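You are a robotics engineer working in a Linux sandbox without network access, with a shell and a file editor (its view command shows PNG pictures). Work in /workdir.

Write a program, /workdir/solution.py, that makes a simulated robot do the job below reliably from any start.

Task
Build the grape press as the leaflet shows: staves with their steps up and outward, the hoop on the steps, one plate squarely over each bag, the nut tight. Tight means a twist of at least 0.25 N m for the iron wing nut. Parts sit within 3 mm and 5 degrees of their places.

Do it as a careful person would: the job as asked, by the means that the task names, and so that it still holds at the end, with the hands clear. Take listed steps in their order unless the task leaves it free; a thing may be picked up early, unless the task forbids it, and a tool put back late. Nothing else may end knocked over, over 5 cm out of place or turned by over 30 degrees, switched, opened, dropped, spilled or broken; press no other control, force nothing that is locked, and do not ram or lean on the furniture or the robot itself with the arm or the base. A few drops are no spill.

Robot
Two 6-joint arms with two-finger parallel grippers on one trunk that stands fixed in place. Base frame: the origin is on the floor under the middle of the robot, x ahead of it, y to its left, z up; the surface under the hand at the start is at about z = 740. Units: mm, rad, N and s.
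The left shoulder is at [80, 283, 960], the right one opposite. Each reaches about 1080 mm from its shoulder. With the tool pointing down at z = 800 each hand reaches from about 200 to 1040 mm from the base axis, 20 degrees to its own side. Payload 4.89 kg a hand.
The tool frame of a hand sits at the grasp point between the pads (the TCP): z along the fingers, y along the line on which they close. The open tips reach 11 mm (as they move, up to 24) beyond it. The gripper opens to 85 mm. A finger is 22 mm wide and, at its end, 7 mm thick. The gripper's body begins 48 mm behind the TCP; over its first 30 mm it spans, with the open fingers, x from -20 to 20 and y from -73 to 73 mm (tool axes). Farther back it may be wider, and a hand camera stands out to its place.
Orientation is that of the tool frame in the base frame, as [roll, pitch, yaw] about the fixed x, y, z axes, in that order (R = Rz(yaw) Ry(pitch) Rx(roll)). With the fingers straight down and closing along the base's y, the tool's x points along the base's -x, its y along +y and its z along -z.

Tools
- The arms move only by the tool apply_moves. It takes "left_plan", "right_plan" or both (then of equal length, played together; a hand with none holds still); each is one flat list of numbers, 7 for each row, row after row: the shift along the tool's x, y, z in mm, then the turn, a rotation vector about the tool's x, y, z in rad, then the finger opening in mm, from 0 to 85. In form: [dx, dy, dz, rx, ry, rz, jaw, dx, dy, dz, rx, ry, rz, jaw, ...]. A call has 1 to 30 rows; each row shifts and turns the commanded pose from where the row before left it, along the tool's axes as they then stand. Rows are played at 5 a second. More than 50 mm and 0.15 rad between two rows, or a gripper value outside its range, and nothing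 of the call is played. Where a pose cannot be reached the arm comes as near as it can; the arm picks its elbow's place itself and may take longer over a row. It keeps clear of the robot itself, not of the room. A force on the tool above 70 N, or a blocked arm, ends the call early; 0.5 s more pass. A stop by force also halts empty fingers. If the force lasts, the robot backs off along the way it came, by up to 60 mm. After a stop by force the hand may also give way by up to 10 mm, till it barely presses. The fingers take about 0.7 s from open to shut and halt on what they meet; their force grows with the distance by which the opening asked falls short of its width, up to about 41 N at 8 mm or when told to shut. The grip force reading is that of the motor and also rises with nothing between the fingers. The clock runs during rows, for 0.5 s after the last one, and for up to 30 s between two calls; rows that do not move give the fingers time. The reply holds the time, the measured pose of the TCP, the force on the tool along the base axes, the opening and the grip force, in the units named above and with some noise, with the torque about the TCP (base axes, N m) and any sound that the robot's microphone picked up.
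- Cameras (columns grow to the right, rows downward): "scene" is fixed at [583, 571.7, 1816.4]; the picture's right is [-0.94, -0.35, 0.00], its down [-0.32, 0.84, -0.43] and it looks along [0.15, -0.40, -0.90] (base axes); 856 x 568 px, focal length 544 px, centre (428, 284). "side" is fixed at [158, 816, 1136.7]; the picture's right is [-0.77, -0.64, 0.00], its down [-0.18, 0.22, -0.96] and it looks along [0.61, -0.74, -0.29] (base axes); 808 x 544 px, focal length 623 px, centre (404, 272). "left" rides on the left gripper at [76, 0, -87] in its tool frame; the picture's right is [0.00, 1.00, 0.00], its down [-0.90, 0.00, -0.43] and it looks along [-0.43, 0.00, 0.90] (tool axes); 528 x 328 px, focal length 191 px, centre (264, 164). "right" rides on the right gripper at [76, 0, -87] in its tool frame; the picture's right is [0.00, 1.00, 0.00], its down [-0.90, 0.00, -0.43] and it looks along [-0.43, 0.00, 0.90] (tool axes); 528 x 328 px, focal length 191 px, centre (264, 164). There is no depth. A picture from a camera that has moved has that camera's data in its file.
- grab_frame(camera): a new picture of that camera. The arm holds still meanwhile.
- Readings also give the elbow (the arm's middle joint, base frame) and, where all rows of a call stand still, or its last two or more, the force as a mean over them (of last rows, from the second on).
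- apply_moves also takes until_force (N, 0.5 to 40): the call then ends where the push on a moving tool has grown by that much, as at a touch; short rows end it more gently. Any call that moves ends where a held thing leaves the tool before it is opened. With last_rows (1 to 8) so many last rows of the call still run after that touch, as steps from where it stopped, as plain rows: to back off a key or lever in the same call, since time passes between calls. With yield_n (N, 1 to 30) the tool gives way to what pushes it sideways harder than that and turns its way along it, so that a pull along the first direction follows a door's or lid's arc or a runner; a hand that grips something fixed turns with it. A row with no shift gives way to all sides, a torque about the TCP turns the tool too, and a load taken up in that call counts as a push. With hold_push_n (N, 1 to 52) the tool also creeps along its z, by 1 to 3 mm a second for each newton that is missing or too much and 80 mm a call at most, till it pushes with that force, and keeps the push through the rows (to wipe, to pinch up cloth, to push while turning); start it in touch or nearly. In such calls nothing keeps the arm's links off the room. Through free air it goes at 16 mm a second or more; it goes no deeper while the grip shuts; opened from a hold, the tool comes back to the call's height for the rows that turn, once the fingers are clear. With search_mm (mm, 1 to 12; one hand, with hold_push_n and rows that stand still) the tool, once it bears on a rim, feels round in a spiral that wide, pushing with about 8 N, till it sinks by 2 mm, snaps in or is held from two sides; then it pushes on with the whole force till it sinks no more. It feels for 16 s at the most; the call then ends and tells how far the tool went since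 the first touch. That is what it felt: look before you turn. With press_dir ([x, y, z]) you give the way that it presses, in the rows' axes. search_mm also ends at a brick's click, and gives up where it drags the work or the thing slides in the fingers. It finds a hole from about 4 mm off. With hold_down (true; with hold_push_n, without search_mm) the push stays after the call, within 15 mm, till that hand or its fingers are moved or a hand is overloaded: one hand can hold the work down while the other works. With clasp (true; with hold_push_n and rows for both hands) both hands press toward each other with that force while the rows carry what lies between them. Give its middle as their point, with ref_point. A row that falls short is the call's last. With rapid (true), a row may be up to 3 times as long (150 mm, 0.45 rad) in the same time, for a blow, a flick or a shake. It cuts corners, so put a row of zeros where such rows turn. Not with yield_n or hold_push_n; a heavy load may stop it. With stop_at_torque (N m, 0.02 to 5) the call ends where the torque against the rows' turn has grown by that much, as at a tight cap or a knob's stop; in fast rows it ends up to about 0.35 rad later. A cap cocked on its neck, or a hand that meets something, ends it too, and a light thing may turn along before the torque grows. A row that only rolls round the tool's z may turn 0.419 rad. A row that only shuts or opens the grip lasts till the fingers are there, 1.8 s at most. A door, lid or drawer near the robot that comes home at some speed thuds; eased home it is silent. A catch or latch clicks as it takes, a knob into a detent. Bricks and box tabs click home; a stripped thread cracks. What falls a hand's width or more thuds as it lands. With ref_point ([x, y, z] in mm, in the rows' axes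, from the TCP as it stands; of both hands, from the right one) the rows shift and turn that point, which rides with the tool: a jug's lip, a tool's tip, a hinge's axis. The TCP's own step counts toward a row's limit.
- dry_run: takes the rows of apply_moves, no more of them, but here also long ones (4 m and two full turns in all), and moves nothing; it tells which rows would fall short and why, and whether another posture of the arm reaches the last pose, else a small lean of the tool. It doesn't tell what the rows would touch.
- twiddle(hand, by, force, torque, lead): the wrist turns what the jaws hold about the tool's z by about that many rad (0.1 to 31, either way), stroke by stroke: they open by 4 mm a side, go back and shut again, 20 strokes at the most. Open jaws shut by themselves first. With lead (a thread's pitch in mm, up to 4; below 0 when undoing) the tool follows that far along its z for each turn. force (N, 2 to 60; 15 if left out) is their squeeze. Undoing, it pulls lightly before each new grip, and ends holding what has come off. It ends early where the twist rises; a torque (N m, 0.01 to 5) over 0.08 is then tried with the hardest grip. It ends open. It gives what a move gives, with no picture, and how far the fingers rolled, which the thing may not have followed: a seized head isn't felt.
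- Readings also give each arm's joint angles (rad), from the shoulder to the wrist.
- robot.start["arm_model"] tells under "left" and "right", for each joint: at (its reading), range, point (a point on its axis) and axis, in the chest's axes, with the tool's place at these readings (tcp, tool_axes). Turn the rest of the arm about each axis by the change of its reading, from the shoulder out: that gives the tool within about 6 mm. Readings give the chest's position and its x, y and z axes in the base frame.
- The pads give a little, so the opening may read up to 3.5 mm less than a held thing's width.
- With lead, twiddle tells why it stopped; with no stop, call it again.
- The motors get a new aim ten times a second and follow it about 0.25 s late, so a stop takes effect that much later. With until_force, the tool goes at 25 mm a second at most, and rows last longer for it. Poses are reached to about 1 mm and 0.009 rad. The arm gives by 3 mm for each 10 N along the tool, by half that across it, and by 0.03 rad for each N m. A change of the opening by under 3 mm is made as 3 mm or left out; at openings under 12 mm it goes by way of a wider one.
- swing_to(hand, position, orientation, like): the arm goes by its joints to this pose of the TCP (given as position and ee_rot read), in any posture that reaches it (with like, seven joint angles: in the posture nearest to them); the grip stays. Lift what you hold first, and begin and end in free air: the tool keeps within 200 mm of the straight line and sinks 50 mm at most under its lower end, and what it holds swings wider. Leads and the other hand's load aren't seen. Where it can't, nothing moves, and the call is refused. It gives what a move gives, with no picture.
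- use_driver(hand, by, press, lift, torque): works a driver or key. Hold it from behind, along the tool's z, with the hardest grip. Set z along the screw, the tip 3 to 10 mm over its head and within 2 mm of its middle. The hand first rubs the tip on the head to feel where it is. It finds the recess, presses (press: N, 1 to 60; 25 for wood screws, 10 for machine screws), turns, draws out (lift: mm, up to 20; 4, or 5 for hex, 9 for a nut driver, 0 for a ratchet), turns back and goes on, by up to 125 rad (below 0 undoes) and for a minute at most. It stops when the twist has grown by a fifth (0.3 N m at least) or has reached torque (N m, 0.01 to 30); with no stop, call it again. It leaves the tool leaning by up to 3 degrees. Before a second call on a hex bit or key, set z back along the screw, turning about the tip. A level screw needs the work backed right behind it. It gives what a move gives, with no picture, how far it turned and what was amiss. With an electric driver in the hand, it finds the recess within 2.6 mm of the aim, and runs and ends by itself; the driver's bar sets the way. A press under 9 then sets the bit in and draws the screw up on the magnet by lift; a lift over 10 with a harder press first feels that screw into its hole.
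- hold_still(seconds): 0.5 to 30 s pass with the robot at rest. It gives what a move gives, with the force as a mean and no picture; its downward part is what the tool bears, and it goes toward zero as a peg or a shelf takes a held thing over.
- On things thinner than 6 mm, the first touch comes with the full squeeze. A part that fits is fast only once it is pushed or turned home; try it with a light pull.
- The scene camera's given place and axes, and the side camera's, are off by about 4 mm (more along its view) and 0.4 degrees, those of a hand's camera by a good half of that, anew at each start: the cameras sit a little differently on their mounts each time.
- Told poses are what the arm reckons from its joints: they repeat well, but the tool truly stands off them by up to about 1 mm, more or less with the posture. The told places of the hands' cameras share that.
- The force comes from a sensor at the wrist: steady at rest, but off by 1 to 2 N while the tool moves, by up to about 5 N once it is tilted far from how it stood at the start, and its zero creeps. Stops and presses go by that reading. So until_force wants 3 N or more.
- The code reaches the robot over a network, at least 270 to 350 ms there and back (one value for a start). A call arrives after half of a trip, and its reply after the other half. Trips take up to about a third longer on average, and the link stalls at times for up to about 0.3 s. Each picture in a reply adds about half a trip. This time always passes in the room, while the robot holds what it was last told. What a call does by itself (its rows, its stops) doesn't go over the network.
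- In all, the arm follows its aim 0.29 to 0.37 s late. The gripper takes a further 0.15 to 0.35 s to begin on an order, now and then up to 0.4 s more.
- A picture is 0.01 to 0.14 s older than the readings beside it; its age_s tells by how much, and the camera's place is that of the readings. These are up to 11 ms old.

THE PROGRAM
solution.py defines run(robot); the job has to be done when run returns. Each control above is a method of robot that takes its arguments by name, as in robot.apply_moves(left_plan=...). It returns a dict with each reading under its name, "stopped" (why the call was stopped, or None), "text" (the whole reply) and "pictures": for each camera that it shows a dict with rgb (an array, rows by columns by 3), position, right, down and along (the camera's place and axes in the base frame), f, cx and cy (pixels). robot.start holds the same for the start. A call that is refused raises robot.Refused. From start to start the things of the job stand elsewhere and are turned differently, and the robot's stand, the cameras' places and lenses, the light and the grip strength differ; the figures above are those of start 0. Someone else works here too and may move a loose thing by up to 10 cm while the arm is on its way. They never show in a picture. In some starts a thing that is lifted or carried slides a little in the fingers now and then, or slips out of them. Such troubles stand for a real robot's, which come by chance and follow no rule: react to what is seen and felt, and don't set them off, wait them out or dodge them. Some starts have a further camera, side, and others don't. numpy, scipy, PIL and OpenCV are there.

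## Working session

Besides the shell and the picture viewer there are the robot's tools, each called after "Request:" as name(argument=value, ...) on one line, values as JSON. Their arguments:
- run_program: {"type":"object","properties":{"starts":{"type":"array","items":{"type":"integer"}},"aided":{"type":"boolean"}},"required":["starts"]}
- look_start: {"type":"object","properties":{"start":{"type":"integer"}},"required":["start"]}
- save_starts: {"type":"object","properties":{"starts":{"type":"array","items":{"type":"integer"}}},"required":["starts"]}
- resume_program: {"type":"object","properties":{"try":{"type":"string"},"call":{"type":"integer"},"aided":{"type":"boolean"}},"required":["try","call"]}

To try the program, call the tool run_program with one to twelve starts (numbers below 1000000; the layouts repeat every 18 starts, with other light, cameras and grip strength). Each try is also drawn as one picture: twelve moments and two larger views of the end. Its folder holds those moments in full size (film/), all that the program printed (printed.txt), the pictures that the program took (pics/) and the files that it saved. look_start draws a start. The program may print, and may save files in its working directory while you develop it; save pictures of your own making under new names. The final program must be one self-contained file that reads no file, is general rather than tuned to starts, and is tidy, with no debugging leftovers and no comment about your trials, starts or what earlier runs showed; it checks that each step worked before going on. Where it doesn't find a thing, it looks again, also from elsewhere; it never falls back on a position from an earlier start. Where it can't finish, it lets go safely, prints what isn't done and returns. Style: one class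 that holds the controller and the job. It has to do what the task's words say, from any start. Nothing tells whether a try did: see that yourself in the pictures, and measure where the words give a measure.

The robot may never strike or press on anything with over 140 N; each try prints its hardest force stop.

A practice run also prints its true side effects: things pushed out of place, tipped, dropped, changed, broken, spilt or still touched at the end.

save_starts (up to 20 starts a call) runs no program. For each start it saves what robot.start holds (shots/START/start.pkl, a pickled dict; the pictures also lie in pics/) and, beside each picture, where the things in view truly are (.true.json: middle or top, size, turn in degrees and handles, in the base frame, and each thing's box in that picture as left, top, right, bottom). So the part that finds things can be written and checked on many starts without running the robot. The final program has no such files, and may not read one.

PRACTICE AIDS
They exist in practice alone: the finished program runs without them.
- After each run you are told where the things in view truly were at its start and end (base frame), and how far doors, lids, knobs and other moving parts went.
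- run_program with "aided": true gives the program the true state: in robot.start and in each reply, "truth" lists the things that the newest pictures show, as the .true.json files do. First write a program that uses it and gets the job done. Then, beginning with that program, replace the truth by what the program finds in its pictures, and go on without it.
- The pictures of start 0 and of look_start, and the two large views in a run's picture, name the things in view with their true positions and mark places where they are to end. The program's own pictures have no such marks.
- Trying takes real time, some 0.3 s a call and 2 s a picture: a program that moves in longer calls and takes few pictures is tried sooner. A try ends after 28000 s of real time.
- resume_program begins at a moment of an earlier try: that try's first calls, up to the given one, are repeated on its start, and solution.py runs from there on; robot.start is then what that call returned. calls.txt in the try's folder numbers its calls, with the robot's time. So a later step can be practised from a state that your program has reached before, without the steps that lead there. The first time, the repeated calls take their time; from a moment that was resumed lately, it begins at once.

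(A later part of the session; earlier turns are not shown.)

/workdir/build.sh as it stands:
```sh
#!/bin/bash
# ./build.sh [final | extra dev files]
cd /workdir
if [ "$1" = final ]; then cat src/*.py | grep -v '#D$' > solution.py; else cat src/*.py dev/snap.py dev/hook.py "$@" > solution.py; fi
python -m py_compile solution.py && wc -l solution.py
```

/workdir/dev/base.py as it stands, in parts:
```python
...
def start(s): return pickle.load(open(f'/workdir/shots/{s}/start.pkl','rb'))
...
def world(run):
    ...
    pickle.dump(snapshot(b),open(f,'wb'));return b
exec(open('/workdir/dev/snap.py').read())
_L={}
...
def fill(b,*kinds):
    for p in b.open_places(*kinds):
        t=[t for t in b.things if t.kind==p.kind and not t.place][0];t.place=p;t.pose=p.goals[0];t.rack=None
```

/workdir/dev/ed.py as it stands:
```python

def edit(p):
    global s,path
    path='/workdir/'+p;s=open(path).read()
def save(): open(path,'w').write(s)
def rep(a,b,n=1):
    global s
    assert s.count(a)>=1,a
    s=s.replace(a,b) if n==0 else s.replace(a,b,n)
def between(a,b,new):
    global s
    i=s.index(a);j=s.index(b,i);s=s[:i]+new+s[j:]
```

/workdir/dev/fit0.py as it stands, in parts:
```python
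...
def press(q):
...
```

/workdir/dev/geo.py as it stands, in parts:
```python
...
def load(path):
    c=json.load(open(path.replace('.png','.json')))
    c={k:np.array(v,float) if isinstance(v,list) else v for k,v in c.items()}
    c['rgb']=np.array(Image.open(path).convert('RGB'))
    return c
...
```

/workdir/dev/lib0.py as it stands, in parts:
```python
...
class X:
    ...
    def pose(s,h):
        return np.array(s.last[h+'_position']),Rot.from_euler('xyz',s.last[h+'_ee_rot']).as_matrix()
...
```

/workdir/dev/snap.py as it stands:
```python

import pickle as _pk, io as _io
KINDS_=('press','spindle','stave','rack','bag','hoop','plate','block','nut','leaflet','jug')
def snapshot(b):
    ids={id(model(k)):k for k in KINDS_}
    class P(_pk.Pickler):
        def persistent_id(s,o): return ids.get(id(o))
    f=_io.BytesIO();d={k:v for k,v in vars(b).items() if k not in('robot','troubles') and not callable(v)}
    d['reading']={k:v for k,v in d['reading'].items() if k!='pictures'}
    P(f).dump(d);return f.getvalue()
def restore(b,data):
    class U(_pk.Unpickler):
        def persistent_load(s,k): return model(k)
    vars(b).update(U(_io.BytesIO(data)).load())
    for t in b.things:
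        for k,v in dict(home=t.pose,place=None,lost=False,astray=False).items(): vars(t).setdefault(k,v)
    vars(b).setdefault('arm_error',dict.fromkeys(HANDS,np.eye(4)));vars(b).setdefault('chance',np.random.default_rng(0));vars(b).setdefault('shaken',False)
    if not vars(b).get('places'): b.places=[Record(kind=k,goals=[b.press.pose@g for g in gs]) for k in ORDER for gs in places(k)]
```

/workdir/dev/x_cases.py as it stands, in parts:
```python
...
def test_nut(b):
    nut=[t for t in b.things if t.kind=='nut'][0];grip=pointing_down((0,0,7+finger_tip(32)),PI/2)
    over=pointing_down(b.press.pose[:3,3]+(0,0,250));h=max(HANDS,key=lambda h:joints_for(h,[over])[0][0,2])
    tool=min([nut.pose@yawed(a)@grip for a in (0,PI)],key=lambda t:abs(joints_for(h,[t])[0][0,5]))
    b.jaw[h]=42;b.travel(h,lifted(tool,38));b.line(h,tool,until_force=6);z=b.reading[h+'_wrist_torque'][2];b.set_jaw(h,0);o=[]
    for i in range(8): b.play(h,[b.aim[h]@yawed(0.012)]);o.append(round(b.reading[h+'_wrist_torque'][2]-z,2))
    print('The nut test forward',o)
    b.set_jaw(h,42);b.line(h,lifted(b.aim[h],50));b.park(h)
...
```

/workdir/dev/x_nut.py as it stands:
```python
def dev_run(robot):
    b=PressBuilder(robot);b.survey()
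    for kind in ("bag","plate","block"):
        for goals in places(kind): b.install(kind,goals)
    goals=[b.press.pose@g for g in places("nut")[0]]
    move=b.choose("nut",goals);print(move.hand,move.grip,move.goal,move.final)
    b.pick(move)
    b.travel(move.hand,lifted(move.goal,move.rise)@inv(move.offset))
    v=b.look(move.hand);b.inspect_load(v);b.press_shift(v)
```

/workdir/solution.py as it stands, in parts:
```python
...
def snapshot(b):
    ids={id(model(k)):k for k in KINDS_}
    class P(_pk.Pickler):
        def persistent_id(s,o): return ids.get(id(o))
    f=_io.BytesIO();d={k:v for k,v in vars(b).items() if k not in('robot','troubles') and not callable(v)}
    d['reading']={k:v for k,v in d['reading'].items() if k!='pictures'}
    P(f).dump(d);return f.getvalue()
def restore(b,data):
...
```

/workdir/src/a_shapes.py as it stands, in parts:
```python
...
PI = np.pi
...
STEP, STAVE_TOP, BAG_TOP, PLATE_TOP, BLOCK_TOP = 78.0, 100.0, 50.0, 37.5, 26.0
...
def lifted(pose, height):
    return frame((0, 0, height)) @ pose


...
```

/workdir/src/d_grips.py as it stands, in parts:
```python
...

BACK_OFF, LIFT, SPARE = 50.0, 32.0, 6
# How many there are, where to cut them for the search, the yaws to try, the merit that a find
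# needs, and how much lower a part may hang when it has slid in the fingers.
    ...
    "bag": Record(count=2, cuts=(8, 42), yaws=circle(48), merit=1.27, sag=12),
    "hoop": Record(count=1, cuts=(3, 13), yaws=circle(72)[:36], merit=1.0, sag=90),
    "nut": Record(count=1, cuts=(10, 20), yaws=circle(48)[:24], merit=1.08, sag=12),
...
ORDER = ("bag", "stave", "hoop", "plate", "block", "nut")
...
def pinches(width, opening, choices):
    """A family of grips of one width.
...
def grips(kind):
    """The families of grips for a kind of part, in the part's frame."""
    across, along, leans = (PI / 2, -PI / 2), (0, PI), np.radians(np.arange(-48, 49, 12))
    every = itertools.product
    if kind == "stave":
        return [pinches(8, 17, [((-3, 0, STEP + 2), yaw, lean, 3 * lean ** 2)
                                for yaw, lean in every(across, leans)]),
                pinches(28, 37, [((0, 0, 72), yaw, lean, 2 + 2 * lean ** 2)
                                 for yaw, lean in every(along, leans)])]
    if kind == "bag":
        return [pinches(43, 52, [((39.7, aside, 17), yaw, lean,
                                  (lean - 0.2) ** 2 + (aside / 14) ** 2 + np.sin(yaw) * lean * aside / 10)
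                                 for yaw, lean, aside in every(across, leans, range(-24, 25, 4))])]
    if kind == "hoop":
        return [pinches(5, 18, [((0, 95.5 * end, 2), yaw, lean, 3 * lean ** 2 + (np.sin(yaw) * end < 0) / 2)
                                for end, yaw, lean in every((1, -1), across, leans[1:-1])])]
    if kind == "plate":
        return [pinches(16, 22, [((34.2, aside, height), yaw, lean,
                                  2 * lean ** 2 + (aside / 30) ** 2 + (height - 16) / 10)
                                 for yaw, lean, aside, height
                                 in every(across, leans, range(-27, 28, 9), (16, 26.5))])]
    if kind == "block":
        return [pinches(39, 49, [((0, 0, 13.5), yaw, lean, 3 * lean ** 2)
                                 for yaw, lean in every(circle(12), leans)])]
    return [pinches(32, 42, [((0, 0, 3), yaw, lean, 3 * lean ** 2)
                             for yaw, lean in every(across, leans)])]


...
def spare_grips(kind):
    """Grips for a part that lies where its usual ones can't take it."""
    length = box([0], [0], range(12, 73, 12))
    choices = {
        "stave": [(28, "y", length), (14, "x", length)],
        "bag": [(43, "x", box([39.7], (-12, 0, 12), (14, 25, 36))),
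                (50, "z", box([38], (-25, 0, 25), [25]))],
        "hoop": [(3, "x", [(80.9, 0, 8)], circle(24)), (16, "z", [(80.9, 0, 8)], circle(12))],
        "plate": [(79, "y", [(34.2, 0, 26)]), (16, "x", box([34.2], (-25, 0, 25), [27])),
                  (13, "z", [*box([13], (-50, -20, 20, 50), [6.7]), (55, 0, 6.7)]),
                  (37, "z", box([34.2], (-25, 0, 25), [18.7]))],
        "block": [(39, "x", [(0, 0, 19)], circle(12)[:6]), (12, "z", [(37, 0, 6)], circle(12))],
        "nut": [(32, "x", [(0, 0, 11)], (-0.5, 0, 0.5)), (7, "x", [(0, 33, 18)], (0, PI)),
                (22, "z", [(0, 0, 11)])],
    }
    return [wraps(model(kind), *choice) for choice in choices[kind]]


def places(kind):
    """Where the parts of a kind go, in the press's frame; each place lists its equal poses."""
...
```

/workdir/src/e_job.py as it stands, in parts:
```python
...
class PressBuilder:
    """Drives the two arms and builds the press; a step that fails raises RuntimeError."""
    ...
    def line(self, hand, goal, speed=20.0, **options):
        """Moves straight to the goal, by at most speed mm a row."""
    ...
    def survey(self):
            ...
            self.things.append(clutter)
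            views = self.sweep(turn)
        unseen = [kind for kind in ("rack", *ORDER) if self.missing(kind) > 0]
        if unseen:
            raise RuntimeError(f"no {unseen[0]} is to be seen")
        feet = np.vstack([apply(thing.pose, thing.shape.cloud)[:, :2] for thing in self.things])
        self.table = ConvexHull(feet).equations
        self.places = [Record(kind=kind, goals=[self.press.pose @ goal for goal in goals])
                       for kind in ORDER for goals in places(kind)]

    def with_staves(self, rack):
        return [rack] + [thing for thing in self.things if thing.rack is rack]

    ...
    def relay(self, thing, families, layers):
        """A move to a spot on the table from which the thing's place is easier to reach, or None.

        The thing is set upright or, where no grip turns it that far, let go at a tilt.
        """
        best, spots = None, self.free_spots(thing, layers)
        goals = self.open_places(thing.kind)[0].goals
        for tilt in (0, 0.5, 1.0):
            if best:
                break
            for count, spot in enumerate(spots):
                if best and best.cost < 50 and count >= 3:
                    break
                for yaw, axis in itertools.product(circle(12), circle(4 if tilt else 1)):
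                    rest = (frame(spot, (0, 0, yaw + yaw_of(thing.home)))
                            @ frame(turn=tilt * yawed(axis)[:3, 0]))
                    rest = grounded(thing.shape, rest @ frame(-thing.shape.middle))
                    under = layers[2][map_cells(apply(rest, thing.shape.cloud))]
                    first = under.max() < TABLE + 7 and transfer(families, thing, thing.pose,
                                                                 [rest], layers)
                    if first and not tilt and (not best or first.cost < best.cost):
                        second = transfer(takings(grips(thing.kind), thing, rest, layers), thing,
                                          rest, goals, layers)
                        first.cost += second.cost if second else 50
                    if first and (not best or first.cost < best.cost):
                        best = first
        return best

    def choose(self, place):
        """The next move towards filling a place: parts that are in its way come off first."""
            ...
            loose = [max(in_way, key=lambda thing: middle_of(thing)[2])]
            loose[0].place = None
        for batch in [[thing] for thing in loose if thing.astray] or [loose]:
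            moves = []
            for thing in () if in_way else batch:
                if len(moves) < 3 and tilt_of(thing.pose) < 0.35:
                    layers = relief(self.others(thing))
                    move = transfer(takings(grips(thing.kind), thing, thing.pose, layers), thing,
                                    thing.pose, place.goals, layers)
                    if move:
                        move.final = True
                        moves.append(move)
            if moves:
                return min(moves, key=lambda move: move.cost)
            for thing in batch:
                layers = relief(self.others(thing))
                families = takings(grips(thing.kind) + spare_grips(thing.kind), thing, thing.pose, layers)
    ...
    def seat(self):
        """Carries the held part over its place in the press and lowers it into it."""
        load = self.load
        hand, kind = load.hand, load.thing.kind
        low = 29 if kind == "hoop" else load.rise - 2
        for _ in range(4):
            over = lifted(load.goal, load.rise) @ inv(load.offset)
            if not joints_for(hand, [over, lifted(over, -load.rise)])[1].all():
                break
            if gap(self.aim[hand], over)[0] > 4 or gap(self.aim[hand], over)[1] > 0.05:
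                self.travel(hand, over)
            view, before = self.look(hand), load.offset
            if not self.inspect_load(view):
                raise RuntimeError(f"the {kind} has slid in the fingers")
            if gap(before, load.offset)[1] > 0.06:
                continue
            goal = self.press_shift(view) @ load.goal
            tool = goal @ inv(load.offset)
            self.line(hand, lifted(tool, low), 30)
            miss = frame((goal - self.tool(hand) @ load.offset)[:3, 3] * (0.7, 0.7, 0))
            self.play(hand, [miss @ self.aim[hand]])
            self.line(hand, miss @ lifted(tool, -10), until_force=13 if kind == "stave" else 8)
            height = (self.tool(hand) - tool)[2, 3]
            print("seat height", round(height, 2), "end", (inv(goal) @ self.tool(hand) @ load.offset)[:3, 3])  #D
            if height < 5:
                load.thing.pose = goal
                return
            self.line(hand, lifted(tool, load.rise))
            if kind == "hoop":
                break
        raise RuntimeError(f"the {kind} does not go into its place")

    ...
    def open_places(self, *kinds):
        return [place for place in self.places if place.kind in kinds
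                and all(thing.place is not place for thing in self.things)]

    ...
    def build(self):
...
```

View /workdir/pics/m.png

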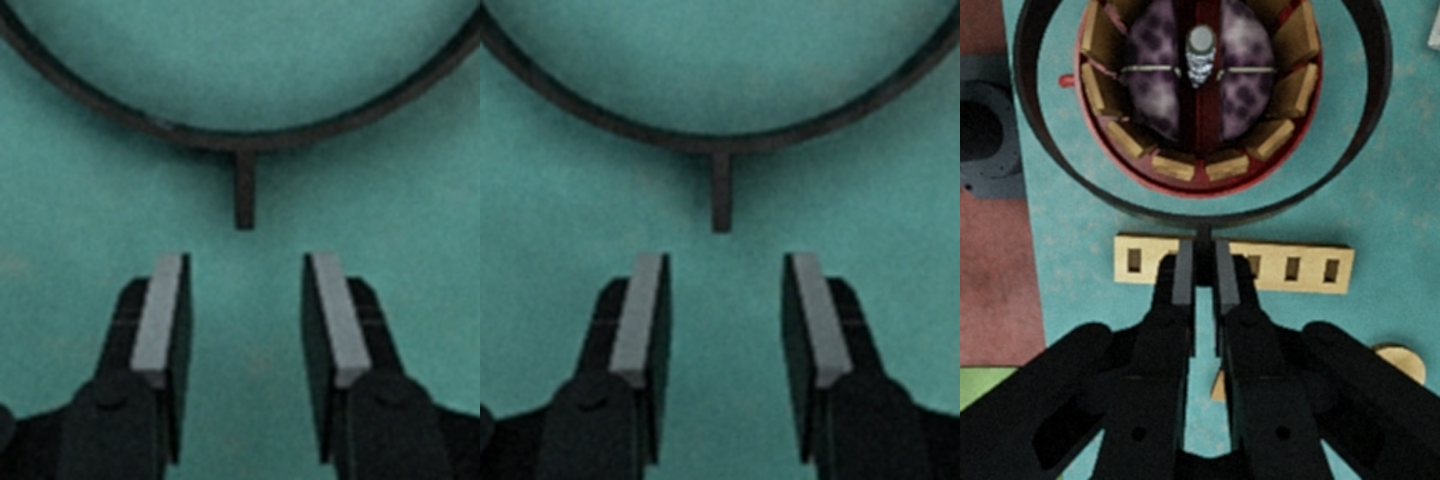

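```bash
cd /workdir && cp -r src src_v3 && python - <<'E'
exec(open('dev/ed.py').read())
edit('src/d_grips.py')
between('''        return [pinches(5, 18, [((0, 95.5 * end''','''    if kind == "plate":''','''        # Across wall and lug: held by the lug's sides alone, the hoop turns down in a weak grip.
        return [pinches(27, 36, [((0, 92.4 * end, 16 - HOOP_BITE), yaw, lean, 30 * lean ** 2)
                                 for end, yaw, lean in every((1, -1), along, leans[3:-3])])]
''')
rep("merit=1.0, sag=90)","merit=1.0, sag=40)")
rep("""BACK_OFF, LIFT, SPARE = 50.0, 32.0, 6
""","""BACK_OFF, LIFT, SPARE, HOOP_BITE = 50.0, 32.0, 6, 10.0
# The hoop slides down its last bit by itself, as the inner finger stays over the staves.
HOOP_SLIDE = STAVE_TOP + 1.5 - (STEP + 16 - HOOP_BITE)
""")
rep('''        "hoop": [(3, "x",''','''        "hoop": [(5, "x", [(0, 95.5, 8)], (0, PI)), (3, "x",''')
save()
edit('src/e_job.py')
rep("""        low = 29 if kind == "hoop" else load.rise - 2
""","""        short = HOOP_SLIDE if kind == "hoop" else 0
""")
rep("""lifted(tool, low), 30)""","""lifted(tool, 14 if short else load.rise - 2), 30)""")
rep("""            self.line(hand, miss @ lifted(tool, -10), until_force=13 if kind == "stave" else 8)""","""            self.line(hand, miss @ lifted(tool, 0 if short else -10),
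                      until_force=13 if kind == "stave" else 8)""")
rep("""                load.thing.pose = goal
                return
            self.line(hand, lifted(tool, load.rise))
            if kind == "hoop":
                break
""","""                load.thing.pose = lifted(goal, -short)
                return
            self.line(hand, lifted(tool, load.rise))
            if short:
                break
""")
rep("""                                    thing.pose, place.goals, layers)""","""                                    thing.pose, place.releases, layers)""")
rep("""        goals = self.open_places(thing.kind)[0].goals
""","""        goals = self.open_places(thing.kind)[0].releases
""")
rep("""                       for kind in ORDER for goals in places(kind)]
""","""                       for kind in ORDER for goals in places(kind)]
        for place in self.places:
            place.releases = [lifted(goal, HOOP_SLIDE * (place.kind == "hoop")) for goal in place.goals]
""")
save()
edit('dev/snap.py')
s+="""    for p in b.places: p.releases=[lifted(g,HOOP_SLIDE*(p.kind=='hoop')) for g in p.goals]
"""
save()
E
cat > dev/t4.py <<'E'
exec(open('/workdir/dev/base.py').read())
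for run in ['007_start0']+['008_start%d'%i for i in (1,5,6,9,11,13,16)]:
    b=world(run);fill(b,'bag','stave');m=b.choose(b.open_places('hoop')[0])
    print(run,m.hand,m.final,round(m.cost,2),m.thing.pose[:3,3],m.grip[:3,3],m.grip[:3,2],(m.goal@m.grip)[:3,3]-b.press.pose[:3,3],(m.goal@m.grip)[:3,0],round(m.rise))
E
python dev/t4.py; cat dev/t_plan.py | head -30
```

```text
007_start0 left True 1.32 [767.87 419.33 740.  ] [ -0.   -92.4   29.15] [ 0.  0. -1.] [ -0.26 -92.4  169.65] [-1.  0. -0.] 51
008_start1 left True 1.33 [851.49 477.12 740.  ] [  0.   -92.4   29.15] [-0.  0. -1.] [ -0.21  92.4  169.65] [-1. -0. -0.] 51
008_start5 left True 1.33 [703.27 342.34 740.  ] [ -0.   -92.4   29.15] [ 0.  0. -1.] [  0.01 -92.4  169.65] [-1. -0. -0.] 51
008_start6 left True 1.35 [712.67 458.84 740.  ] [ -0.   -92.4   29.15] [ 0.  0. -1.] [  0.16 -92.4  169.65] [-1. -0. -0.] 51
008_start9 left True 1.36 [806.03 309.19 740.  ] [-0.   92.4  29.15] [ 0.  0. -1.] [  0.03  92.4  169.65] [-1.  0. -0.] 51
008_start11 left True 1.31 [814.46 320.45 740.  ] [-0.   92.4  29.15] [ 0.  0. -1.] [ -0.08  92.4  169.65] [-1. -0. -0.] 51
008_start13 left True 1.3 [663.01 410.81 740.  ] [ -0.   -92.4   29.15] [ 0.  0. -1.] [ -0.08 -92.4  169.65] [-1.  0. -0.] 51
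008_start16 left True 1.3 [703.5  444.21 740.  ] [  0.   -92.4   29.15] [-0.  0. -1.] [  0.02 -92.4  169.65] [ 1.  0. -0.] 51
exec(open('/workdir/dev/base.py').read())
for run in sys.argv[1:]:
    t0=time.time();b=world(run);print(run,len(b.things),f'{time.time()-t0:.0f}s');rises={}
    for place in b.places:
        t0=time.time()
        for _ in range(3):
            m=b.choose(place);g=m.grip;t=m.thing;L=relief(b.others(t));up=headroom(t,t.pose,L)
            rises.setdefault(t.kind,set()).add((round(up),round(m.rise)))
            off=inv(g);cloud=np.vstack([gripper(m.width).cloud,apply(inv(m.goal@g)@lifted(m.goal@g,-PARTS[t.kind].sag)@off,thinned(t.shape.cloud,4))])
            legs=route(m.hand,lifted(t.pose@g,up),lifted(m.goal@g,m.rise),L,cloud,lambda t:np.zeros(1))
            if m.cost>4.5 or _ or not m.final or not legs or t.kind=='hoop': print('  ',t.kind,m.hand,t.pose[:2,3].round(),m.goal[:2,3].round(),'w',m.width,g[:3,3].round(),g[:3,2],f'{m.cost:.2f} {time.time()-t0:.1f}s','' if m.final else 'RELAY','NO ROUTE' if not legs else len(legs))
            t.pose=m.goal;t.rack=None;t.astray=True
            if m.final: t.place=place;break
    print('  ',rises)
    hoop=[t for t in b.things if t.kind=='hoop'][0]
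    for t in b.things:
        if t.kind in('plate','block','nut'): t.place=None;t.pose=t.home
    st=[t for t in b.things if t.kind=='stave'][0];st.place=None
    t0=time.time();m=b.choose(b.open_places(*ORDER)[0]);print('   off:',m.thing.kind,m.hand,m.width,m.goal[:3,3],m.cost,f'{time.time()-t0:.1f}s')
```

```bash
cd /workdir && cat > dev/mkres.py <<'E'
# mkres.py statefile...  -> dev/res.py with the states embedded (chosen by the robot's time)
import sys,base64,zlib,pickle
exec(open('/workdir/dev/base.py').read())
D={}
for f in sys.argv[1:]:
    b=PressBuilder.__new__(PressBuilder);restore(b,open(f,'rb').read())
    for t in b.things:
        if t.place: t.views=[]
    D[float(b.reading['t'])]=base64.b64encode(zlib.compress(snapshot(b))).decode();print(f,b.reading['t'],len(D[float(b.reading['t'])]))
open('/workdir/dev/res.py','w').write(f'''
def resumed(robot):
    import base64,zlib
    D={D!r}
    b=PressBuilder.__new__(PressBuilder);restore(b,zlib.decompress(base64.b64decode(D[min(D,key=lambda t:abs(t-robot.start['t']))])));b.robot=robot
    b.troubles=(RuntimeError,robot.Refused)
    b.reading.update({{k:v for k,v in robot.start.items() if k!='pictures'}});return b
''')
E
python dev/mkres.py runs/020_start6/state_0284.pkl runs/020_start1/state_0330.pkl
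sed -n '/^def test_nut/,/^TEST_NUT/p' dev/x_cases.py > dev/x_nut.py
cat > dev/x_go.py <<'E'
def dev_run(robot):
    b=resumed(robot);b.survey=lambda:None;b.build()
    if not b.open_places(*ORDER): test_nut(b)
E
./build.sh dev/res.py dev/x_nut.py dev/x_go.py
```

```text
runs/020_start6/state_0284.pkl 646.0 7852
runs/020_start1/state_0330.pkl 777.5 7948
1801 solution.py
```

Request:
resume_program(try="020_start6", call=284)

```text
start 6: the program ran to its end; ended at 1278 s after 253 calls; force stops 0; side effects: none; picture: runs/021_start6/film.png
truly, at the start (base frame, mm): stave middle [608.0, 226.0, 796.0], turned 179.0 degrees; stave middle [654.0, 226.0, 796.0], turned 179.0 degrees; stave middle [700.0, 225.0, 796.0], turned 179.0 degrees; stave middle [746.0, 224.0, 796.0], turned 179.0 degrees; stave middle [792.0, 223.0, 796.0], turned 179.0 degrees; stave middle [838.0, 222.0, 796.0], turned 179.0 degrees; stave middle [576.0, -143.0, 796.0], turned 176.0 degrees; stave middle [622.0, -145.0, 796.0], turned 176.0 degrees; stave middle [668.0, -148.0, 796.0], turned 176.0 degrees; stave middle [714.0, -151.0, 796.0], turned 176.0 degrees; stave middle [760.0, -154.0, 796.0], turned 176.0 degrees; stave middle [805.0, -157.0, 796.0], turned 176.0 degrees; iron hoop middle [712.0, 458.0, 748.0], turned -152.0 degrees; grape bag middle [527.0, 362.0, 765.0], turned -75.0 degrees; half plate middle [565.0, -300.0, 759.0], turned 37.0 degrees; grape bag middle [800.0, -44.0, 765.0], turned 144.0 degrees
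truly, at the end (base frame, mm): stave middle [670.0, 124.0, 835.0], turned 75.0 degrees; stave middle [576.0, 30.0, 835.0], turned -165.0 degrees; stave middle [577.0, 69.0, 835.0], turned 165.0 degrees; stave middle [704.0, 104.0, 835.0], turned 45.0 degrees; stave middle [724.0, 70.0, 835.0], turned 15.0 degrees; stave middle [630.0, 124.0, 835.0], turned 105.0 degrees; stave middle [670.0, -24.0, 835.0], turned -75.0 degrees; stave middle [596.0, -4.0, 835.0], turned -135.0 degrees; stave middle [596.0, 104.0, 835.0], turned 135.0 degrees; stave middle [704.0, -4.0, 835.0], turned -45.0 degrees; stave middle [724.0, 30.0, 835.0], turned -15.0 degrees; stave middle [630.0, -24.0, 835.0], turned -105.0 degrees; iron hoop middle [651.0, 50.0, 871.0], turned 90.0 degrees; grape bag middle [690.0, 51.0, 810.0], turned -90.0 degrees; half plate middle [616.0, 50.0, 854.0], turned 90.0 degrees; grape bag middle [610.0, 52.0, 810.0], turned 91.0 degrees
```

```bash
cd /workdir; awk '/^MOVE hoop/{p=1;c++} /^MOVE plate/{p=0} p' runs/021_start6/printed.txt | grep -v 'grab_frame\|guess\|flips\|^review\|^off place.*stave\|w 8[45]' | cut -c1-170 | head -40; grep '^inspect\|^seat\|^off place [pbn]\|^Try\|^The\|^Stop' runs/021_start6/printed.txt | tail -n +3| cut -c1-100; grep '^twist\|^nut' runs/021_start6/printed.txt | cut -c1-24 | tr '\n' '|'
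```

```text
MOVE hoop left [712.81 458.31 740.  ] [650.12  49.97 880.5 ] w 27 grip [ -0.   -92.4   29.15] [ 0.  0. -1.] cam [-1.  0. -0.] cost 1.35 51 True
#1 t652 l n18 [794.8 502.  818.3] F [1.3, 0.2, 0.4] w 42.0 0.0   
confirm hoop 0.93 0.91 316 [0.84 0.  ]
#3 t654 l n2 [793.7 501.6 811. ] F [1.0, 0.1, 0.6] w 42.0 0.1   
#4 t657 l n4 [793.2 501.6 768.8] F [0.9, 0.3, 0.7] w 42.0 0.1 {'until_force': 8}  
#5 t658 l n1 [793.5 501.6 768.8] F [1.1, -0.1, 0.7] w 0.0 16.8   left_mean force: [1.11, 0.15, 0.72] | right_mean force: [-1.64, 1.57, -0.49]
Trying again, as the fingers did not close on the hoop.
#6 t660 l n1 [793.5 501.6 768.8] F [1.1, 0.3, 1.0] w 36.0 0.1   left_mean force: [1.1, 0.18, 0.71] | right_mean force: [-1.59, 1.55, -0.45]
#7 t662 l n5 [793.4 501.6 818.7] F [1.1, -0.4, -0.5] w 36.0 0.0   
==== LOCATE hoop after call 7
locate hoop 0.96 [620.52 472.49 748.  ] [0. 0. 1.] [ 0.47 -0.88  0.  ] spot [711.98 458.22 755.3 ]
==== STEP hoop after call 25
MOVE hoop left [620.52 472.49 740.  ] [650.12  49.97 880.5 ] w 27 grip [-0.   92.4  29.15] [ 0.  0. -1.] cam [-1.  0. -0.] cost 1.35 51 True
#26 t736 l n30 [701.6 516.8 820. ] F [0.8, 0.0, 0.2] w 42.0 0.0   
#27 t737 l n1 [701.6 516.7 819.9] F [1.1, -0.2, 0.2] w 42.0 0.1   left_mean force: [0.91, -0.02, 0.17] | right_mean force: [-1.51, 0.82, 0.09]
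confirm hoop 0.93 0.92 321 [0.27 0.  ]
#29 t739 l n2 [701.7 515.6 811.2] F [0.9, 0.2, 0.5] w 42.0 0.1   
#30 t742 l n4 [702.1 515.9 769.8] F [1.0, 0.3, 0.8] w 42.0 0.0 {'until_force': 8}  
#31 t744 l n1 [702.  515.9 769.7] F [0.5, 0.5, 0.5] w 27.6 21.2   left_mean force: [0.69, 0.35, 0.86] | right_mean force: [-1.49, 0.86, 0.04]
#32 t746 l n6 [701.9 516.1 801.3] F [0.5, -0.1, -2.6] w 27.6 21.0   
#33 t748 l n3 [702.  516.2 816.2] F [0.9, 0.1, -2.7] w 27.6 21.2   
#34 t754 l n22 [ 617.7  -18.4 1060.9] F [0.5, 0.5, -2.7] w 27.6 20.8   
#35 t757 l n8 [650.  -42.7 961.5] F [0.7, -0.1, -1.6] w 27.6 20.5   
inspect hoop 0.79 192 [-0.17  0.01 -0.16] [-0.   -0.03  0.07] 83 54 14 13 14 29 0.14
#37 t760 l n3 [649.8 -43.  924. ] F [0.8, -0.2, -1.9] w 27.6 20.4   
#38 t761 l n1 [650.  -42.2 923.3] F [0.7, -0.2, -2.1] w 27.6 21.0   
#39 t763 l n2 [650.2 -42.5 910. ] F [0.9, 0.1, -1.6] w 27.6 20.7 {'until_force': 8}  
seat height -0.04 end [-0.39  0.21 -0.25]
#40 t765 l n1 [650.2 -41.7 909.4] F [0.5, -0.1, 0.9] w 36.0 0.0   left_mean force: [0.74, 0.0, -0.1] | right_mean force: [-1.45, 0.96, 0.22]
#41 t767 l n5 [649.8 -42.  959.7] F [0.5, 0.0, -0.2] w 36.0 0.0   
confirm hoop 0.8 0.79 197 [0.72 0.  ]
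off place hoop [ 0.52 -0.33  0.  ] 179.8
off place hoop [ 0.52 -0.33  0.  ] 0.2
==== STEP plate after call 50
seat height -0.04 end [-0.39  0.21 -0.25]
inspect plate 0.69 102 [ 0.2  -0.    1.74] [0.   0.11 0.12] 70 71 23 22 36 33 0.3
seat height -1.85 end [-0.61  0.84 -1.73]
off place plate [-1.02  0.07  0.  ] 0.0
inspect plate 0.69 84 [ 0.19 -0.    0.22] [ 0.   -0.1   0.01] 79 70 46 40 26 21 0.36
seat height -0.61 end [-0.7  -0.84 -0.48]
off place plate [-0.07 -0.32  0.  ] 0.5
inspect block 0.85 95 [-0.05  0.01 -0.03] [-0.   -0.32  0.  ] 81 75 33 34 31 29 0.47
seat height 0.63 end [0.68 0.31 0.63]
off place block [0.05 0.45 0.  ] 0.0
inspect nut 0.67 74 [0.15 0.01 0.14] [ 0.   -0.27 -0.  ] 73 63 27 27 29 22 0.25
seat height -0.84 end [ 0.19 -0.16 -0.84]
off place nut [ 0.33 -0.42  0.  ] 0.0
The press is built and the nut is tight.
The nut test forward [0.17, 0.26, 0.33, 0.37, 0.37, 0.37, 0.37, 0.37]
nut 0.75 170.34 59|twist 0.02 spin -0.17|nut 0.77 169.15 -121|twist 0.04 spin -0.17|nut 0.75 168.09 59|twist 0.04 spin -0.17|nut 0.71 167.51 -121|twist 0.03 spin -0.17|nut 0.67 166.4 59|twist 0.04 spin -0.17|nut 0.61 165.44 -121|twist 0.03 spin -0.17|nut 0.77 164.13 59|twist 0.04 spin -0.17|nut 0.72 163.96 -121|twist 0.03 spin -0.17|nut 0.76 163.11 59|twist 0.05 spin -0.17|nut 0.81 161.78 -121|twist 0.03 spin -0.18|nut 0.71 160.41 59|twist 0.06 spin -0.18|nut 0.67 159.58 -121|twist 0.07 spin -0.18|nut 0.73 158.8 59|twist -0.16 spin 2.75|twist 0.23 spin 2.68|twist 0.26 spin 2.61|twist 0.31 spin 2.54|twist 0.41 spin 2.47|twist 0.37 spin 2.4|twist 0.3 spin 2.33|twist 0.25 spin 2.26|twist 0.22 spin 2.19|twist 0.15 spin 2.12|twist 0.12 spin 2.05|twist 0.06 spin 1.98|twist 0.01 spin 1.91|twist 0.33 spin 1.84|twist 0.37 spin 1.77|twist 0.46 spin 1.7|twist 0.63 spin 1.63|nut 0.8 158.16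 27|
```

```bash
cd /workdir && ./build.sh
```

```text
1782 solution.py
```

Request:
run_program(starts=[21,22,23,24,25,26,27,28])

```text
start 21: the program ran to its end; ended at 1164 s after 490 calls; force stops 0; side effects: none; picture: runs/022_start21/film.png
truly, at the start (base frame, mm): stave middle [595.0, 258.0, 796.0], turned 158.0 degrees; stave middle [637.0, 241.0, 796.0], turned 158.0 degrees; stave middle [680.0, 223.0, 796.0], turned 158.0 degrees; stave middle [722.0, 206.0, 796.0], turned 158.0 degrees; stave middle [765.0, 188.0, 796.0], turned 158.0 degrees; stave middle [807.0, 171.0, 796.0], turned 158.0 degrees; stave middle [559.0, -71.0, 796.0], turned -174.0 degrees; stave middle [605.0, -67.0, 796.0], turned -174.0 degrees; stave middle [650.0, -62.0, 796.0], turned -174.0 degrees; stave middle [696.0, -57.0, 796.0], turned -174.0 degrees; stave middle [742.0, -52.0, 796.0], turned -174.0 degrees; stave middle [788.0, -47.0, 796.0], turned -174.0 degrees; iron hoop middle [693.0, 446.0, 748.0], turned -63.0 degrees; grape bag middle [508.0, 456.0, 765.0], turned -85.0 degrees; half plate middle [622.0, -262.0, 759.0], turned -96.0 degrees; grape bag middle [499.0, -249.0, 765.0], turned -93.0 degrees
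truly, at the end (base frame, mm): stave middle [669.0, 174.0, 835.0], turned 75.0 degrees; stave middle [631.0, 174.0, 835.0], turned 105.0 degrees; stave middle [596.0, 46.0, 835.0], turned -135.0 degrees; stave middle [724.0, 80.0, 835.0], turned -15.0 degrees; stave middle [724.0, 119.0, 835.0], turned 15.0 degrees; stave middle [704.0, 154.0, 835.0], turned 45.0 degrees; stave middle [631.0, 26.0, 835.0], turned -105.0 degrees; stave middle [576.0, 81.0, 835.0], turned -165.0 degrees; stave middle [576.0, 120.0, 835.0], turned 165.0 degrees; stave middle [670.0, 26.0, 835.0], turned -75.0 degrees; stave middle [704.0, 46.0, 835.0], turned -45.0 degrees; stave middle [596.0, 154.0, 835.0], turned 135.0 degrees; iron hoop middle [650.0, 100.0, 871.0], turned -90.0 degrees; grape bag middle [690.0, 100.0, 810.0], turned -90.0 degrees; half plate middle [616.0, 100.0, 854.0], turned 90.0 degrees; grape bag middle [610.0, 101.0, 810.0], turned 90.0 degrees

start 22: the program ran to its end; ended at 1295 s after 523 calls; force stops 0; side effects: none; picture: runs/022_start22/film.png
truly, at the start (base frame, mm): stave middle [623.0, 171.0, 796.0], turned -180.0 degrees; stave middle [669.0, 171.0, 796.0], turned -180.0 degrees; stave middle [715.0, 171.0, 796.0], turned -180.0 degrees; stave middle [761.0, 172.0, 796.0], turned -180.0 degrees; stave middle [807.0, 172.0, 796.0], turned -180.0 degrees; stave middle [853.0, 172.0, 796.0], turned -180.0 degrees; stave middle [601.0, -156.0, 796.0], turned -177.0 degrees; stave middle [647.0, -154.0, 796.0], turned -177.0 degrees; stave middle [693.0, -152.0, 796.0], turned -177.0 degrees; stave middle [739.0, -150.0, 796.0], turned -177.0 degrees; stave middle [785.0, -148.0, 796.0], turned -177.0 degrees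; stave middle [831.0, -146.0, 796.0], turned -177.0 degrees; iron hoop middle [758.0, 358.0, 748.0], turned -67.0 degrees; grape bag middle [562.0, 364.0, 765.0], turned 48.0 degrees; half plate middle [665.0, -325.0, 759.0], turned -87.0 degrees; grape bag middle [572.0, -304.0, 765.0], turned -85.0 degrees
truly, at the end (base frame, mm): stave middle [720.0, 73.0, 835.0], turned 75.0 degrees; stave middle [626.0, -20.0, 835.0], turned -165.0 degrees; stave middle [627.0, 20.0, 835.0], turned 165.0 degrees; stave middle [754.0, 53.0, 835.0], turned 45.0 degrees; stave middle [773.0, 20.0, 835.0], turned 15.0 degrees; stave middle [680.0, 74.0, 835.0], turned 105.0 degrees; stave middle [681.0, -74.0, 835.0], turned -105.0 degrees; stave middle [646.0, -54.0, 835.0], turned -135.0 degrees; stave middle [646.0, 54.0, 835.0], turned 135.0 degrees; stave middle [720.0, -73.0, 835.0], turned -75.0 degrees; stave middle [754.0, -54.0, 835.0], turned -45.0 degrees; stave middle [774.0, -20.0, 835.0], turned -15.0 degrees; iron hoop middle [700.0, 0.0, 872.0], turned -90.0 degrees; grape bag middle [661.0, 0.0, 810.0], turned 90.0 degrees; half plate middle [665.0, 1.0, 854.0], turned 90.0 degrees; grape bag middle [740.0, 0.0, 810.0], turned -89.0 degrees

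start 23: the program ran to its end; ended at 1181 s after 508 calls; force stops 0; side effects: none; picture: runs/022_start23/film.png
truly, at the start (base frame, mm): stave middle [497.0, 153.0, 796.0], turned -180.0 degrees; stave middle [543.0, 153.0, 796.0], turned -180.0 degrees; stave middle [589.0, 153.0, 796.0], turned -180.0 degrees; stave middle [635.0, 153.0, 796.0], turned -180.0 degrees; stave middle [681.0, 154.0, 796.0], turned -180.0 degrees; stave middle [727.0, 154.0, 796.0], turned -180.0 degrees; stave middle [518.0, -167.0, 796.0], turned -168.0 degrees; stave middle [563.0, -158.0, 796.0], turned -168.0 degrees; stave middle [608.0, -148.0, 796.0], turned -168.0 degrees; stave middle [653.0, -138.0, 796.0], turned -168.0 degrees; stave middle [698.0, -128.0, 796.0], turned -168.0 degrees; stave middle [742.0, -118.0, 796.0], turned -168.0 degrees; iron hoop middle [702.0, 343.0, 748.0], turned 1.0 degrees; grape bag middle [840.0, 34.0, 765.0], turned 60.0 degrees; half plate middle [605.0, -316.0, 759.0], turned -91.0 degrees; grape bag middle [522.0, -306.0, 765.0], turned -79.0 degrees
truly, at the end (base frame, mm): stave middle [630.0, 73.0, 835.0], turned 105.0 degrees; stave middle [576.0, -20.0, 835.0], turned -164.0 degrees; stave middle [576.0, 20.0, 835.0], turned 165.0 degrees; stave middle [669.0, 73.0, 835.0], turned 75.0 degrees; stave middle [704.0, 54.0, 835.0], turned 45.0 degrees; stave middle [724.0, 20.0, 835.0], turned 15.0 degrees; stave middle [630.0, -74.0, 835.0], turned -105.0 degrees; stave middle [596.0, -54.0, 835.0], turned -135.0 degrees; stave middle [596.0, 54.0, 835.0], turned 135.0 degrees; stave middle [670.0, -74.0, 835.0], turned -75.0 degrees; stave middle [704.0, -54.0, 835.0], turned -45.0 degrees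; stave middle [724.0, -20.0, 835.0], turned -15.0 degrees; iron hoop middle [650.0, 0.0, 871.0], turned -90.0 degrees; grape bag middle [691.0, 1.0, 810.0], turned -90.0 degrees; half plate middle [617.0, 0.0, 854.0], turned 90.0 degrees; grape bag middle [610.0, 0.0, 810.0], turned 90.0 degrees

start 24: the program ran to its end; ended at 1385 s after 572 calls; force stops 0; side effects: none; picture: runs/022_start24/film.png
truly, at the start (base frame, mm): stave middle [608.0, 226.0, 796.0], turned 179.0 degrees; stave middle [654.0, 226.0, 796.0], turned 179.0 degrees; stave middle [700.0, 225.0, 796.0], turned 179.0 degrees; stave middle [746.0, 224.0, 796.0], turned 179.0 degrees; stave middle [792.0, 223.0, 796.0], turned 179.0 degrees; stave middle [838.0, 222.0, 796.0], turned 179.0 degrees; stave middle [576.0, -143.0, 796.0], turned 176.0 degrees; stave middle [622.0, -145.0, 796.0], turned 176.0 degrees; stave middle [668.0, -148.0, 796.0], turned 176.0 degrees; stave middle [714.0, -151.0, 796.0], turned 176.0 degrees; stave middle [760.0, -154.0, 796.0], turned 176.0 degrees; stave middle [805.0, -157.0, 796.0], turned 176.0 degrees; iron hoop middle [712.0, 458.0, 748.0], turned -152.0 degrees; grape bag middle [527.0, 362.0, 765.0], turned -75.0 degrees; half plate middle [565.0, -300.0, 759.0], turned 37.0 degrees; grape bag middle [800.0, -44.0, 765.0], turned 144.0 degrees
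truly, at the end (base frame, mm): stave middle [669.0, 124.0, 835.0], turned 75.0 degrees; stave middle [576.0, 30.0, 835.0], turned -165.0 degrees; stave middle [576.0, 70.0, 835.0], turned 165.0 degrees; stave middle [704.0, 104.0, 835.0], turned 45.0 degrees; stave middle [723.0, 69.0, 835.0], turned 15.0 degrees; stave middle [631.0, 124.0, 835.0], turned 105.0 degrees; stave middle [670.0, -24.0, 835.0], turned -75.0 degrees; stave middle [596.0, -4.0, 835.0], turned -136.0 degrees; stave middle [596.0, 104.0, 835.0], turned 135.0 degrees; stave middle [703.0, -3.0, 835.0], turned -45.0 degrees; stave middle [723.0, 30.0, 835.0], turned -15.0 degrees; stave middle [631.0, -24.0, 835.0], turned -105.0 degrees; iron hoop middle [649.0, 50.0, 872.0], turned 90.0 degrees; grape bag middle [690.0, 52.0, 810.0], turned -89.0 degrees; half plate middle [617.0, 50.0, 854.0], turned 90.0 degrees; grape bag middle [610.0, 50.0, 810.0], turned 90.0 degrees

start 25: the program ran to its end; ended at 1164 s after 492 calls; force stops 0; side effects: none; picture: runs/022_start25/film.png
truly, at the start (base frame, mm): stave middle [613.0, 229.0, 796.0], turned -180.0 degrees; stave middle [659.0, 229.0, 796.0], turned -180.0 degrees; stave middle [705.0, 229.0, 796.0], turned -180.0 degrees; stave middle [751.0, 229.0, 796.0], turned -180.0 degrees; stave middle [797.0, 229.0, 796.0], turned -180.0 degrees; stave middle [843.0, 229.0, 796.0], turned -180.0 degrees; stave middle [545.0, -102.0, 796.0], turned 179.0 degrees; stave middle [591.0, -103.0, 796.0], turned 179.0 degrees; stave middle [637.0, -103.0, 796.0], turned 179.0 degrees; stave middle [683.0, -104.0, 796.0], turned 179.0 degrees; stave middle [729.0, -104.0, 796.0], turned 179.0 degrees; stave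 middle [775.0, -105.0, 796.0], turned 179.0 degrees; iron hoop middle [781.0, 427.0, 748.0], turned -67.0 degrees; grape bag middle [572.0, 354.0, 765.0], turned 122.0 degrees; half plate middle [728.0, -227.0, 759.0], turned 107.0 degrees; grape bag middle [599.0, -405.0, 765.0], turned 81.0 degrees
truly, at the end (base frame, mm): stave middle [680.0, 123.0, 835.0], turned 105.0 degrees; stave middle [626.0, 30.0, 835.0], turned -165.0 degrees; stave middle [626.0, 69.0, 835.0], turned 164.0 degrees; stave middle [720.0, 123.0, 835.0], turned 75.0 degrees; stave middle [774.0, 70.0, 835.0], turned 15.0 degrees; stave middle [754.0, 104.0, 835.0], turned 45.0 degrees; stave middle [681.0, -24.0, 835.0], turned -105.0 degrees; stave middle [646.0, -4.0, 835.0], turned -135.0 degrees; stave middle [646.0, 104.0, 835.0], turned 134.0 degrees; stave middle [720.0, -24.0, 835.0], turned -76.0 degrees; stave middle [754.0, -4.0, 835.0], turned -45.0 degrees; stave middle [774.0, 30.0, 835.0], turned -15.0 degrees; iron hoop middle [700.0, 50.0, 872.0], turned -90.0 degrees; grape bag middle [661.0, 49.0, 810.0], turned 90.0 degrees; half plate middle [666.0, 51.0, 854.0], turned 90.0 degrees; grape bag middle [741.0, 50.0, 810.0], turned -91.0 degrees

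start 26: the program ran to its end; ended at 832 s after 361 calls; force stops 0; side effects: none; picture: runs/022_start26/film.png
truly, at the start (base frame, mm): stave middle [549.0, 194.0, 796.0], turned -178.0 degrees; stave middle [595.0, 196.0, 796.0], turned -178.0 degrees; stave middle [641.0, 198.0, 796.0], turned -178.0 degrees; stave middle [687.0, 200.0, 796.0], turned -178.0 degrees; stave middle [733.0, 201.0, 796.0], turned -178.0 degrees; stave middle [779.0, 203.0, 796.0], turned -178.0 degrees; stave middle [554.0, -161.0, 796.0], turned 174.0 degrees; stave middle [600.0, -166.0, 796.0], turned 174.0 degrees; stave middle [645.0, -171.0, 796.0], turned 174.0 degrees; stave middle [691.0, -176.0, 796.0], turned 174.0 degrees; stave middle [737.0, -181.0, 796.0], turned 174.0 degrees; stave middle [783.0, -187.0, 796.0], turned 174.0 degrees; iron hoop middle [796.0, 397.0, 748.0], turned -124.0 degrees; grape bag middle [579.0, 427.0, 765.0], turned 72.0 degrees; half plate middle [619.0, -303.0, 759.0], turned -83.0 degrees; grape bag middle [650.0, -435.0, 765.0], turned -2.0 degrees
truly, at the end (base frame, mm): stave middle [681.0, 74.0, 835.0], turned 105.0 degrees; stave middle [626.0, -19.0, 835.0], turned -165.0 degrees; stave middle [599.0, 196.0, 769.0], turned 174.0 degrees; stave middle [720.0, 74.0, 835.0], turned 75.0 degrees; stave middle [754.0, 54.0, 835.0], turned 45.0 degrees; stave middle [774.0, 19.0, 835.0], turned 15.0 degrees; stave middle [680.0, -74.0, 835.0], turned -105.0 degrees; stave middle [646.0, -54.0, 835.0], turned -135.0 degrees; stave middle [646.0, 54.0, 835.0], turned 135.0 degrees; stave middle [720.0, -74.0, 835.0], turned -75.0 degrees; stave middle [754.0, -54.0, 835.0], turned -45.0 degrees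; stave middle [774.0, -19.0, 835.0], turned -15.0 degrees; iron hoop middle [796.0, 397.0, 748.0], turned -124.0 degrees; grape bag middle [740.0, 2.0, 810.0], turned -87.0 degrees; half plate middle [619.0, -303.0, 759.0], turned -83.0 degrees; grape bag middle [660.0, 1.0, 810.0], turned 89.0 degrees

start 27: the program ran to its end; ended at 1177 s after 493 calls; force stops 0; side effects: none; picture: runs/022_start27/film.png
truly, at the start (base frame, mm): stave middle [610.0, 124.0, 796.0], turned -174.0 degrees; stave middle [655.0, 129.0, 796.0], turned -174.0 degrees; stave middle [701.0, 133.0, 796.0], turned -174.0 degrees; stave middle [747.0, 138.0, 796.0], turned -174.0 degrees; stave middle [793.0, 143.0, 796.0], turned -174.0 degrees; stave middle [838.0, 148.0, 796.0], turned -174.0 degrees; stave middle [546.0, -248.0, 796.0], turned -178.0 degrees; stave middle [592.0, -246.0, 796.0], turned -178.0 degrees; stave middle [638.0, -245.0, 796.0], turned -178.0 degrees; stave middle [684.0, -243.0, 796.0], turned -178.0 degrees; stave middle [730.0, -242.0, 796.0], turned -178.0 degrees; stave middle [776.0, -240.0, 796.0], turned -178.0 degrees; iron hoop middle [806.0, 309.0, 748.0], turned -162.0 degrees; grape bag middle [593.0, 259.0, 765.0], turned 32.0 degrees; half plate middle [663.0, -399.0, 759.0], turned -108.0 degrees; grape bag middle [562.0, -378.0, 765.0], turned -87.0 degrees
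truly, at the end (base frame, mm): stave middle [680.0, -26.0, 835.0], turned 105.0 degrees; stave middle [626.0, -120.0, 835.0], turned -165.0 degrees; stave middle [627.0, -80.0, 835.0], turned 165.0 degrees; stave middle [720.0, -26.0, 835.0], turned 75.0 degrees; stave middle [754.0, -46.0, 835.0], turned 45.0 degrees; stave middle [646.0, -46.0, 835.0], turned 134.0 degrees; stave middle [680.0, -174.0, 835.0], turned -105.0 degrees; stave middle [646.0, -154.0, 835.0], turned -135.0 degrees; stave middle [774.0, -80.0, 835.0], turned 15.0 degrees; stave middle [754.0, -154.0, 835.0], turned -45.0 degrees; stave middle [720.0, -174.0, 835.0], turned -75.0 degrees; stave middle [773.0, -120.0, 835.0], turned -15.0 degrees; iron hoop middle [700.0, -100.0, 871.0], turned 90.0 degrees; grape bag middle [659.0, -100.0, 810.0], turned 90.0 degrees; half plate middle [733.0, -99.0, 854.0], turned -90.0 degrees; grape bag middle [742.0, -100.0, 810.0], turned -90.0 degrees

start 28: the program ran to its end; ended at 1206 s after 514 calls; force stops 0; side effects: none; picture: runs/022_start28/film.png
truly, at the start (base frame, mm): stave middle [499.0, 175.0, 796.0], turned -167.0 degrees; stave middle [544.0, 186.0, 796.0], turned -167.0 degrees; stave middle [589.0, 196.0, 796.0], turned -167.0 degrees; stave middle [633.0, 207.0, 796.0], turned -167.0 degrees; stave middle [678.0, 218.0, 796.0], turned -167.0 degrees; stave middle [723.0, 228.0, 796.0], turned -167.0 degrees; stave middle [556.0, -112.0, 796.0], turned -168.0 degrees; stave middle [601.0, -102.0, 796.0], turned -168.0 degrees; stave middle [646.0, -93.0, 796.0], turned -168.0 degrees; stave middle [691.0, -84.0, 796.0], turned -168.0 degrees; stave middle [736.0, -75.0, 796.0], turned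 -168.0 degrees; stave middle [781.0, -65.0, 796.0], turned -168.0 degrees; iron hoop middle [718.0, 398.0, 748.0], turned -174.0 degrees; grape bag middle [524.0, 365.0, 765.0], turned 72.0 degrees; half plate middle [662.0, -311.0, 759.0], turned 84.0 degrees; grape bag middle [548.0, -237.0, 765.0], turned -113.0 degrees
truly, at the end (base frame, mm): stave middle [631.0, 124.0, 835.0], turned 105.0 degrees; stave middle [577.0, 31.0, 835.0], turned -165.0 degrees; stave middle [577.0, 69.0, 835.0], turned 165.0 degrees; stave middle [670.0, 123.0, 835.0], turned 75.0 degrees; stave middle [724.0, 69.0, 835.0], turned 15.0 degrees; stave middle [704.0, 104.0, 835.0], turned 45.0 degrees; stave middle [631.0, -24.0, 835.0], turned -105.0 degrees; stave middle [596.0, -4.0, 835.0], turned -135.0 degrees; stave middle [597.0, 104.0, 835.0], turned 135.0 degrees; stave middle [670.0, -24.0, 835.0], turned -75.0 degrees; stave middle [704.0, -4.0, 835.0], turned -45.0 degrees; stave middle [724.0, 31.0, 835.0], turned -15.0 degrees; iron hoop middle [650.0, 50.0, 871.0], turned 90.0 degrees; grape bag middle [691.0, 50.0, 810.0], turned -90.0 degrees; half plate middle [684.0, 50.0, 854.0], turned -91.0 degrees; grape bag middle [609.0, 49.0, 810.0], turned 93.0 degrees
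```

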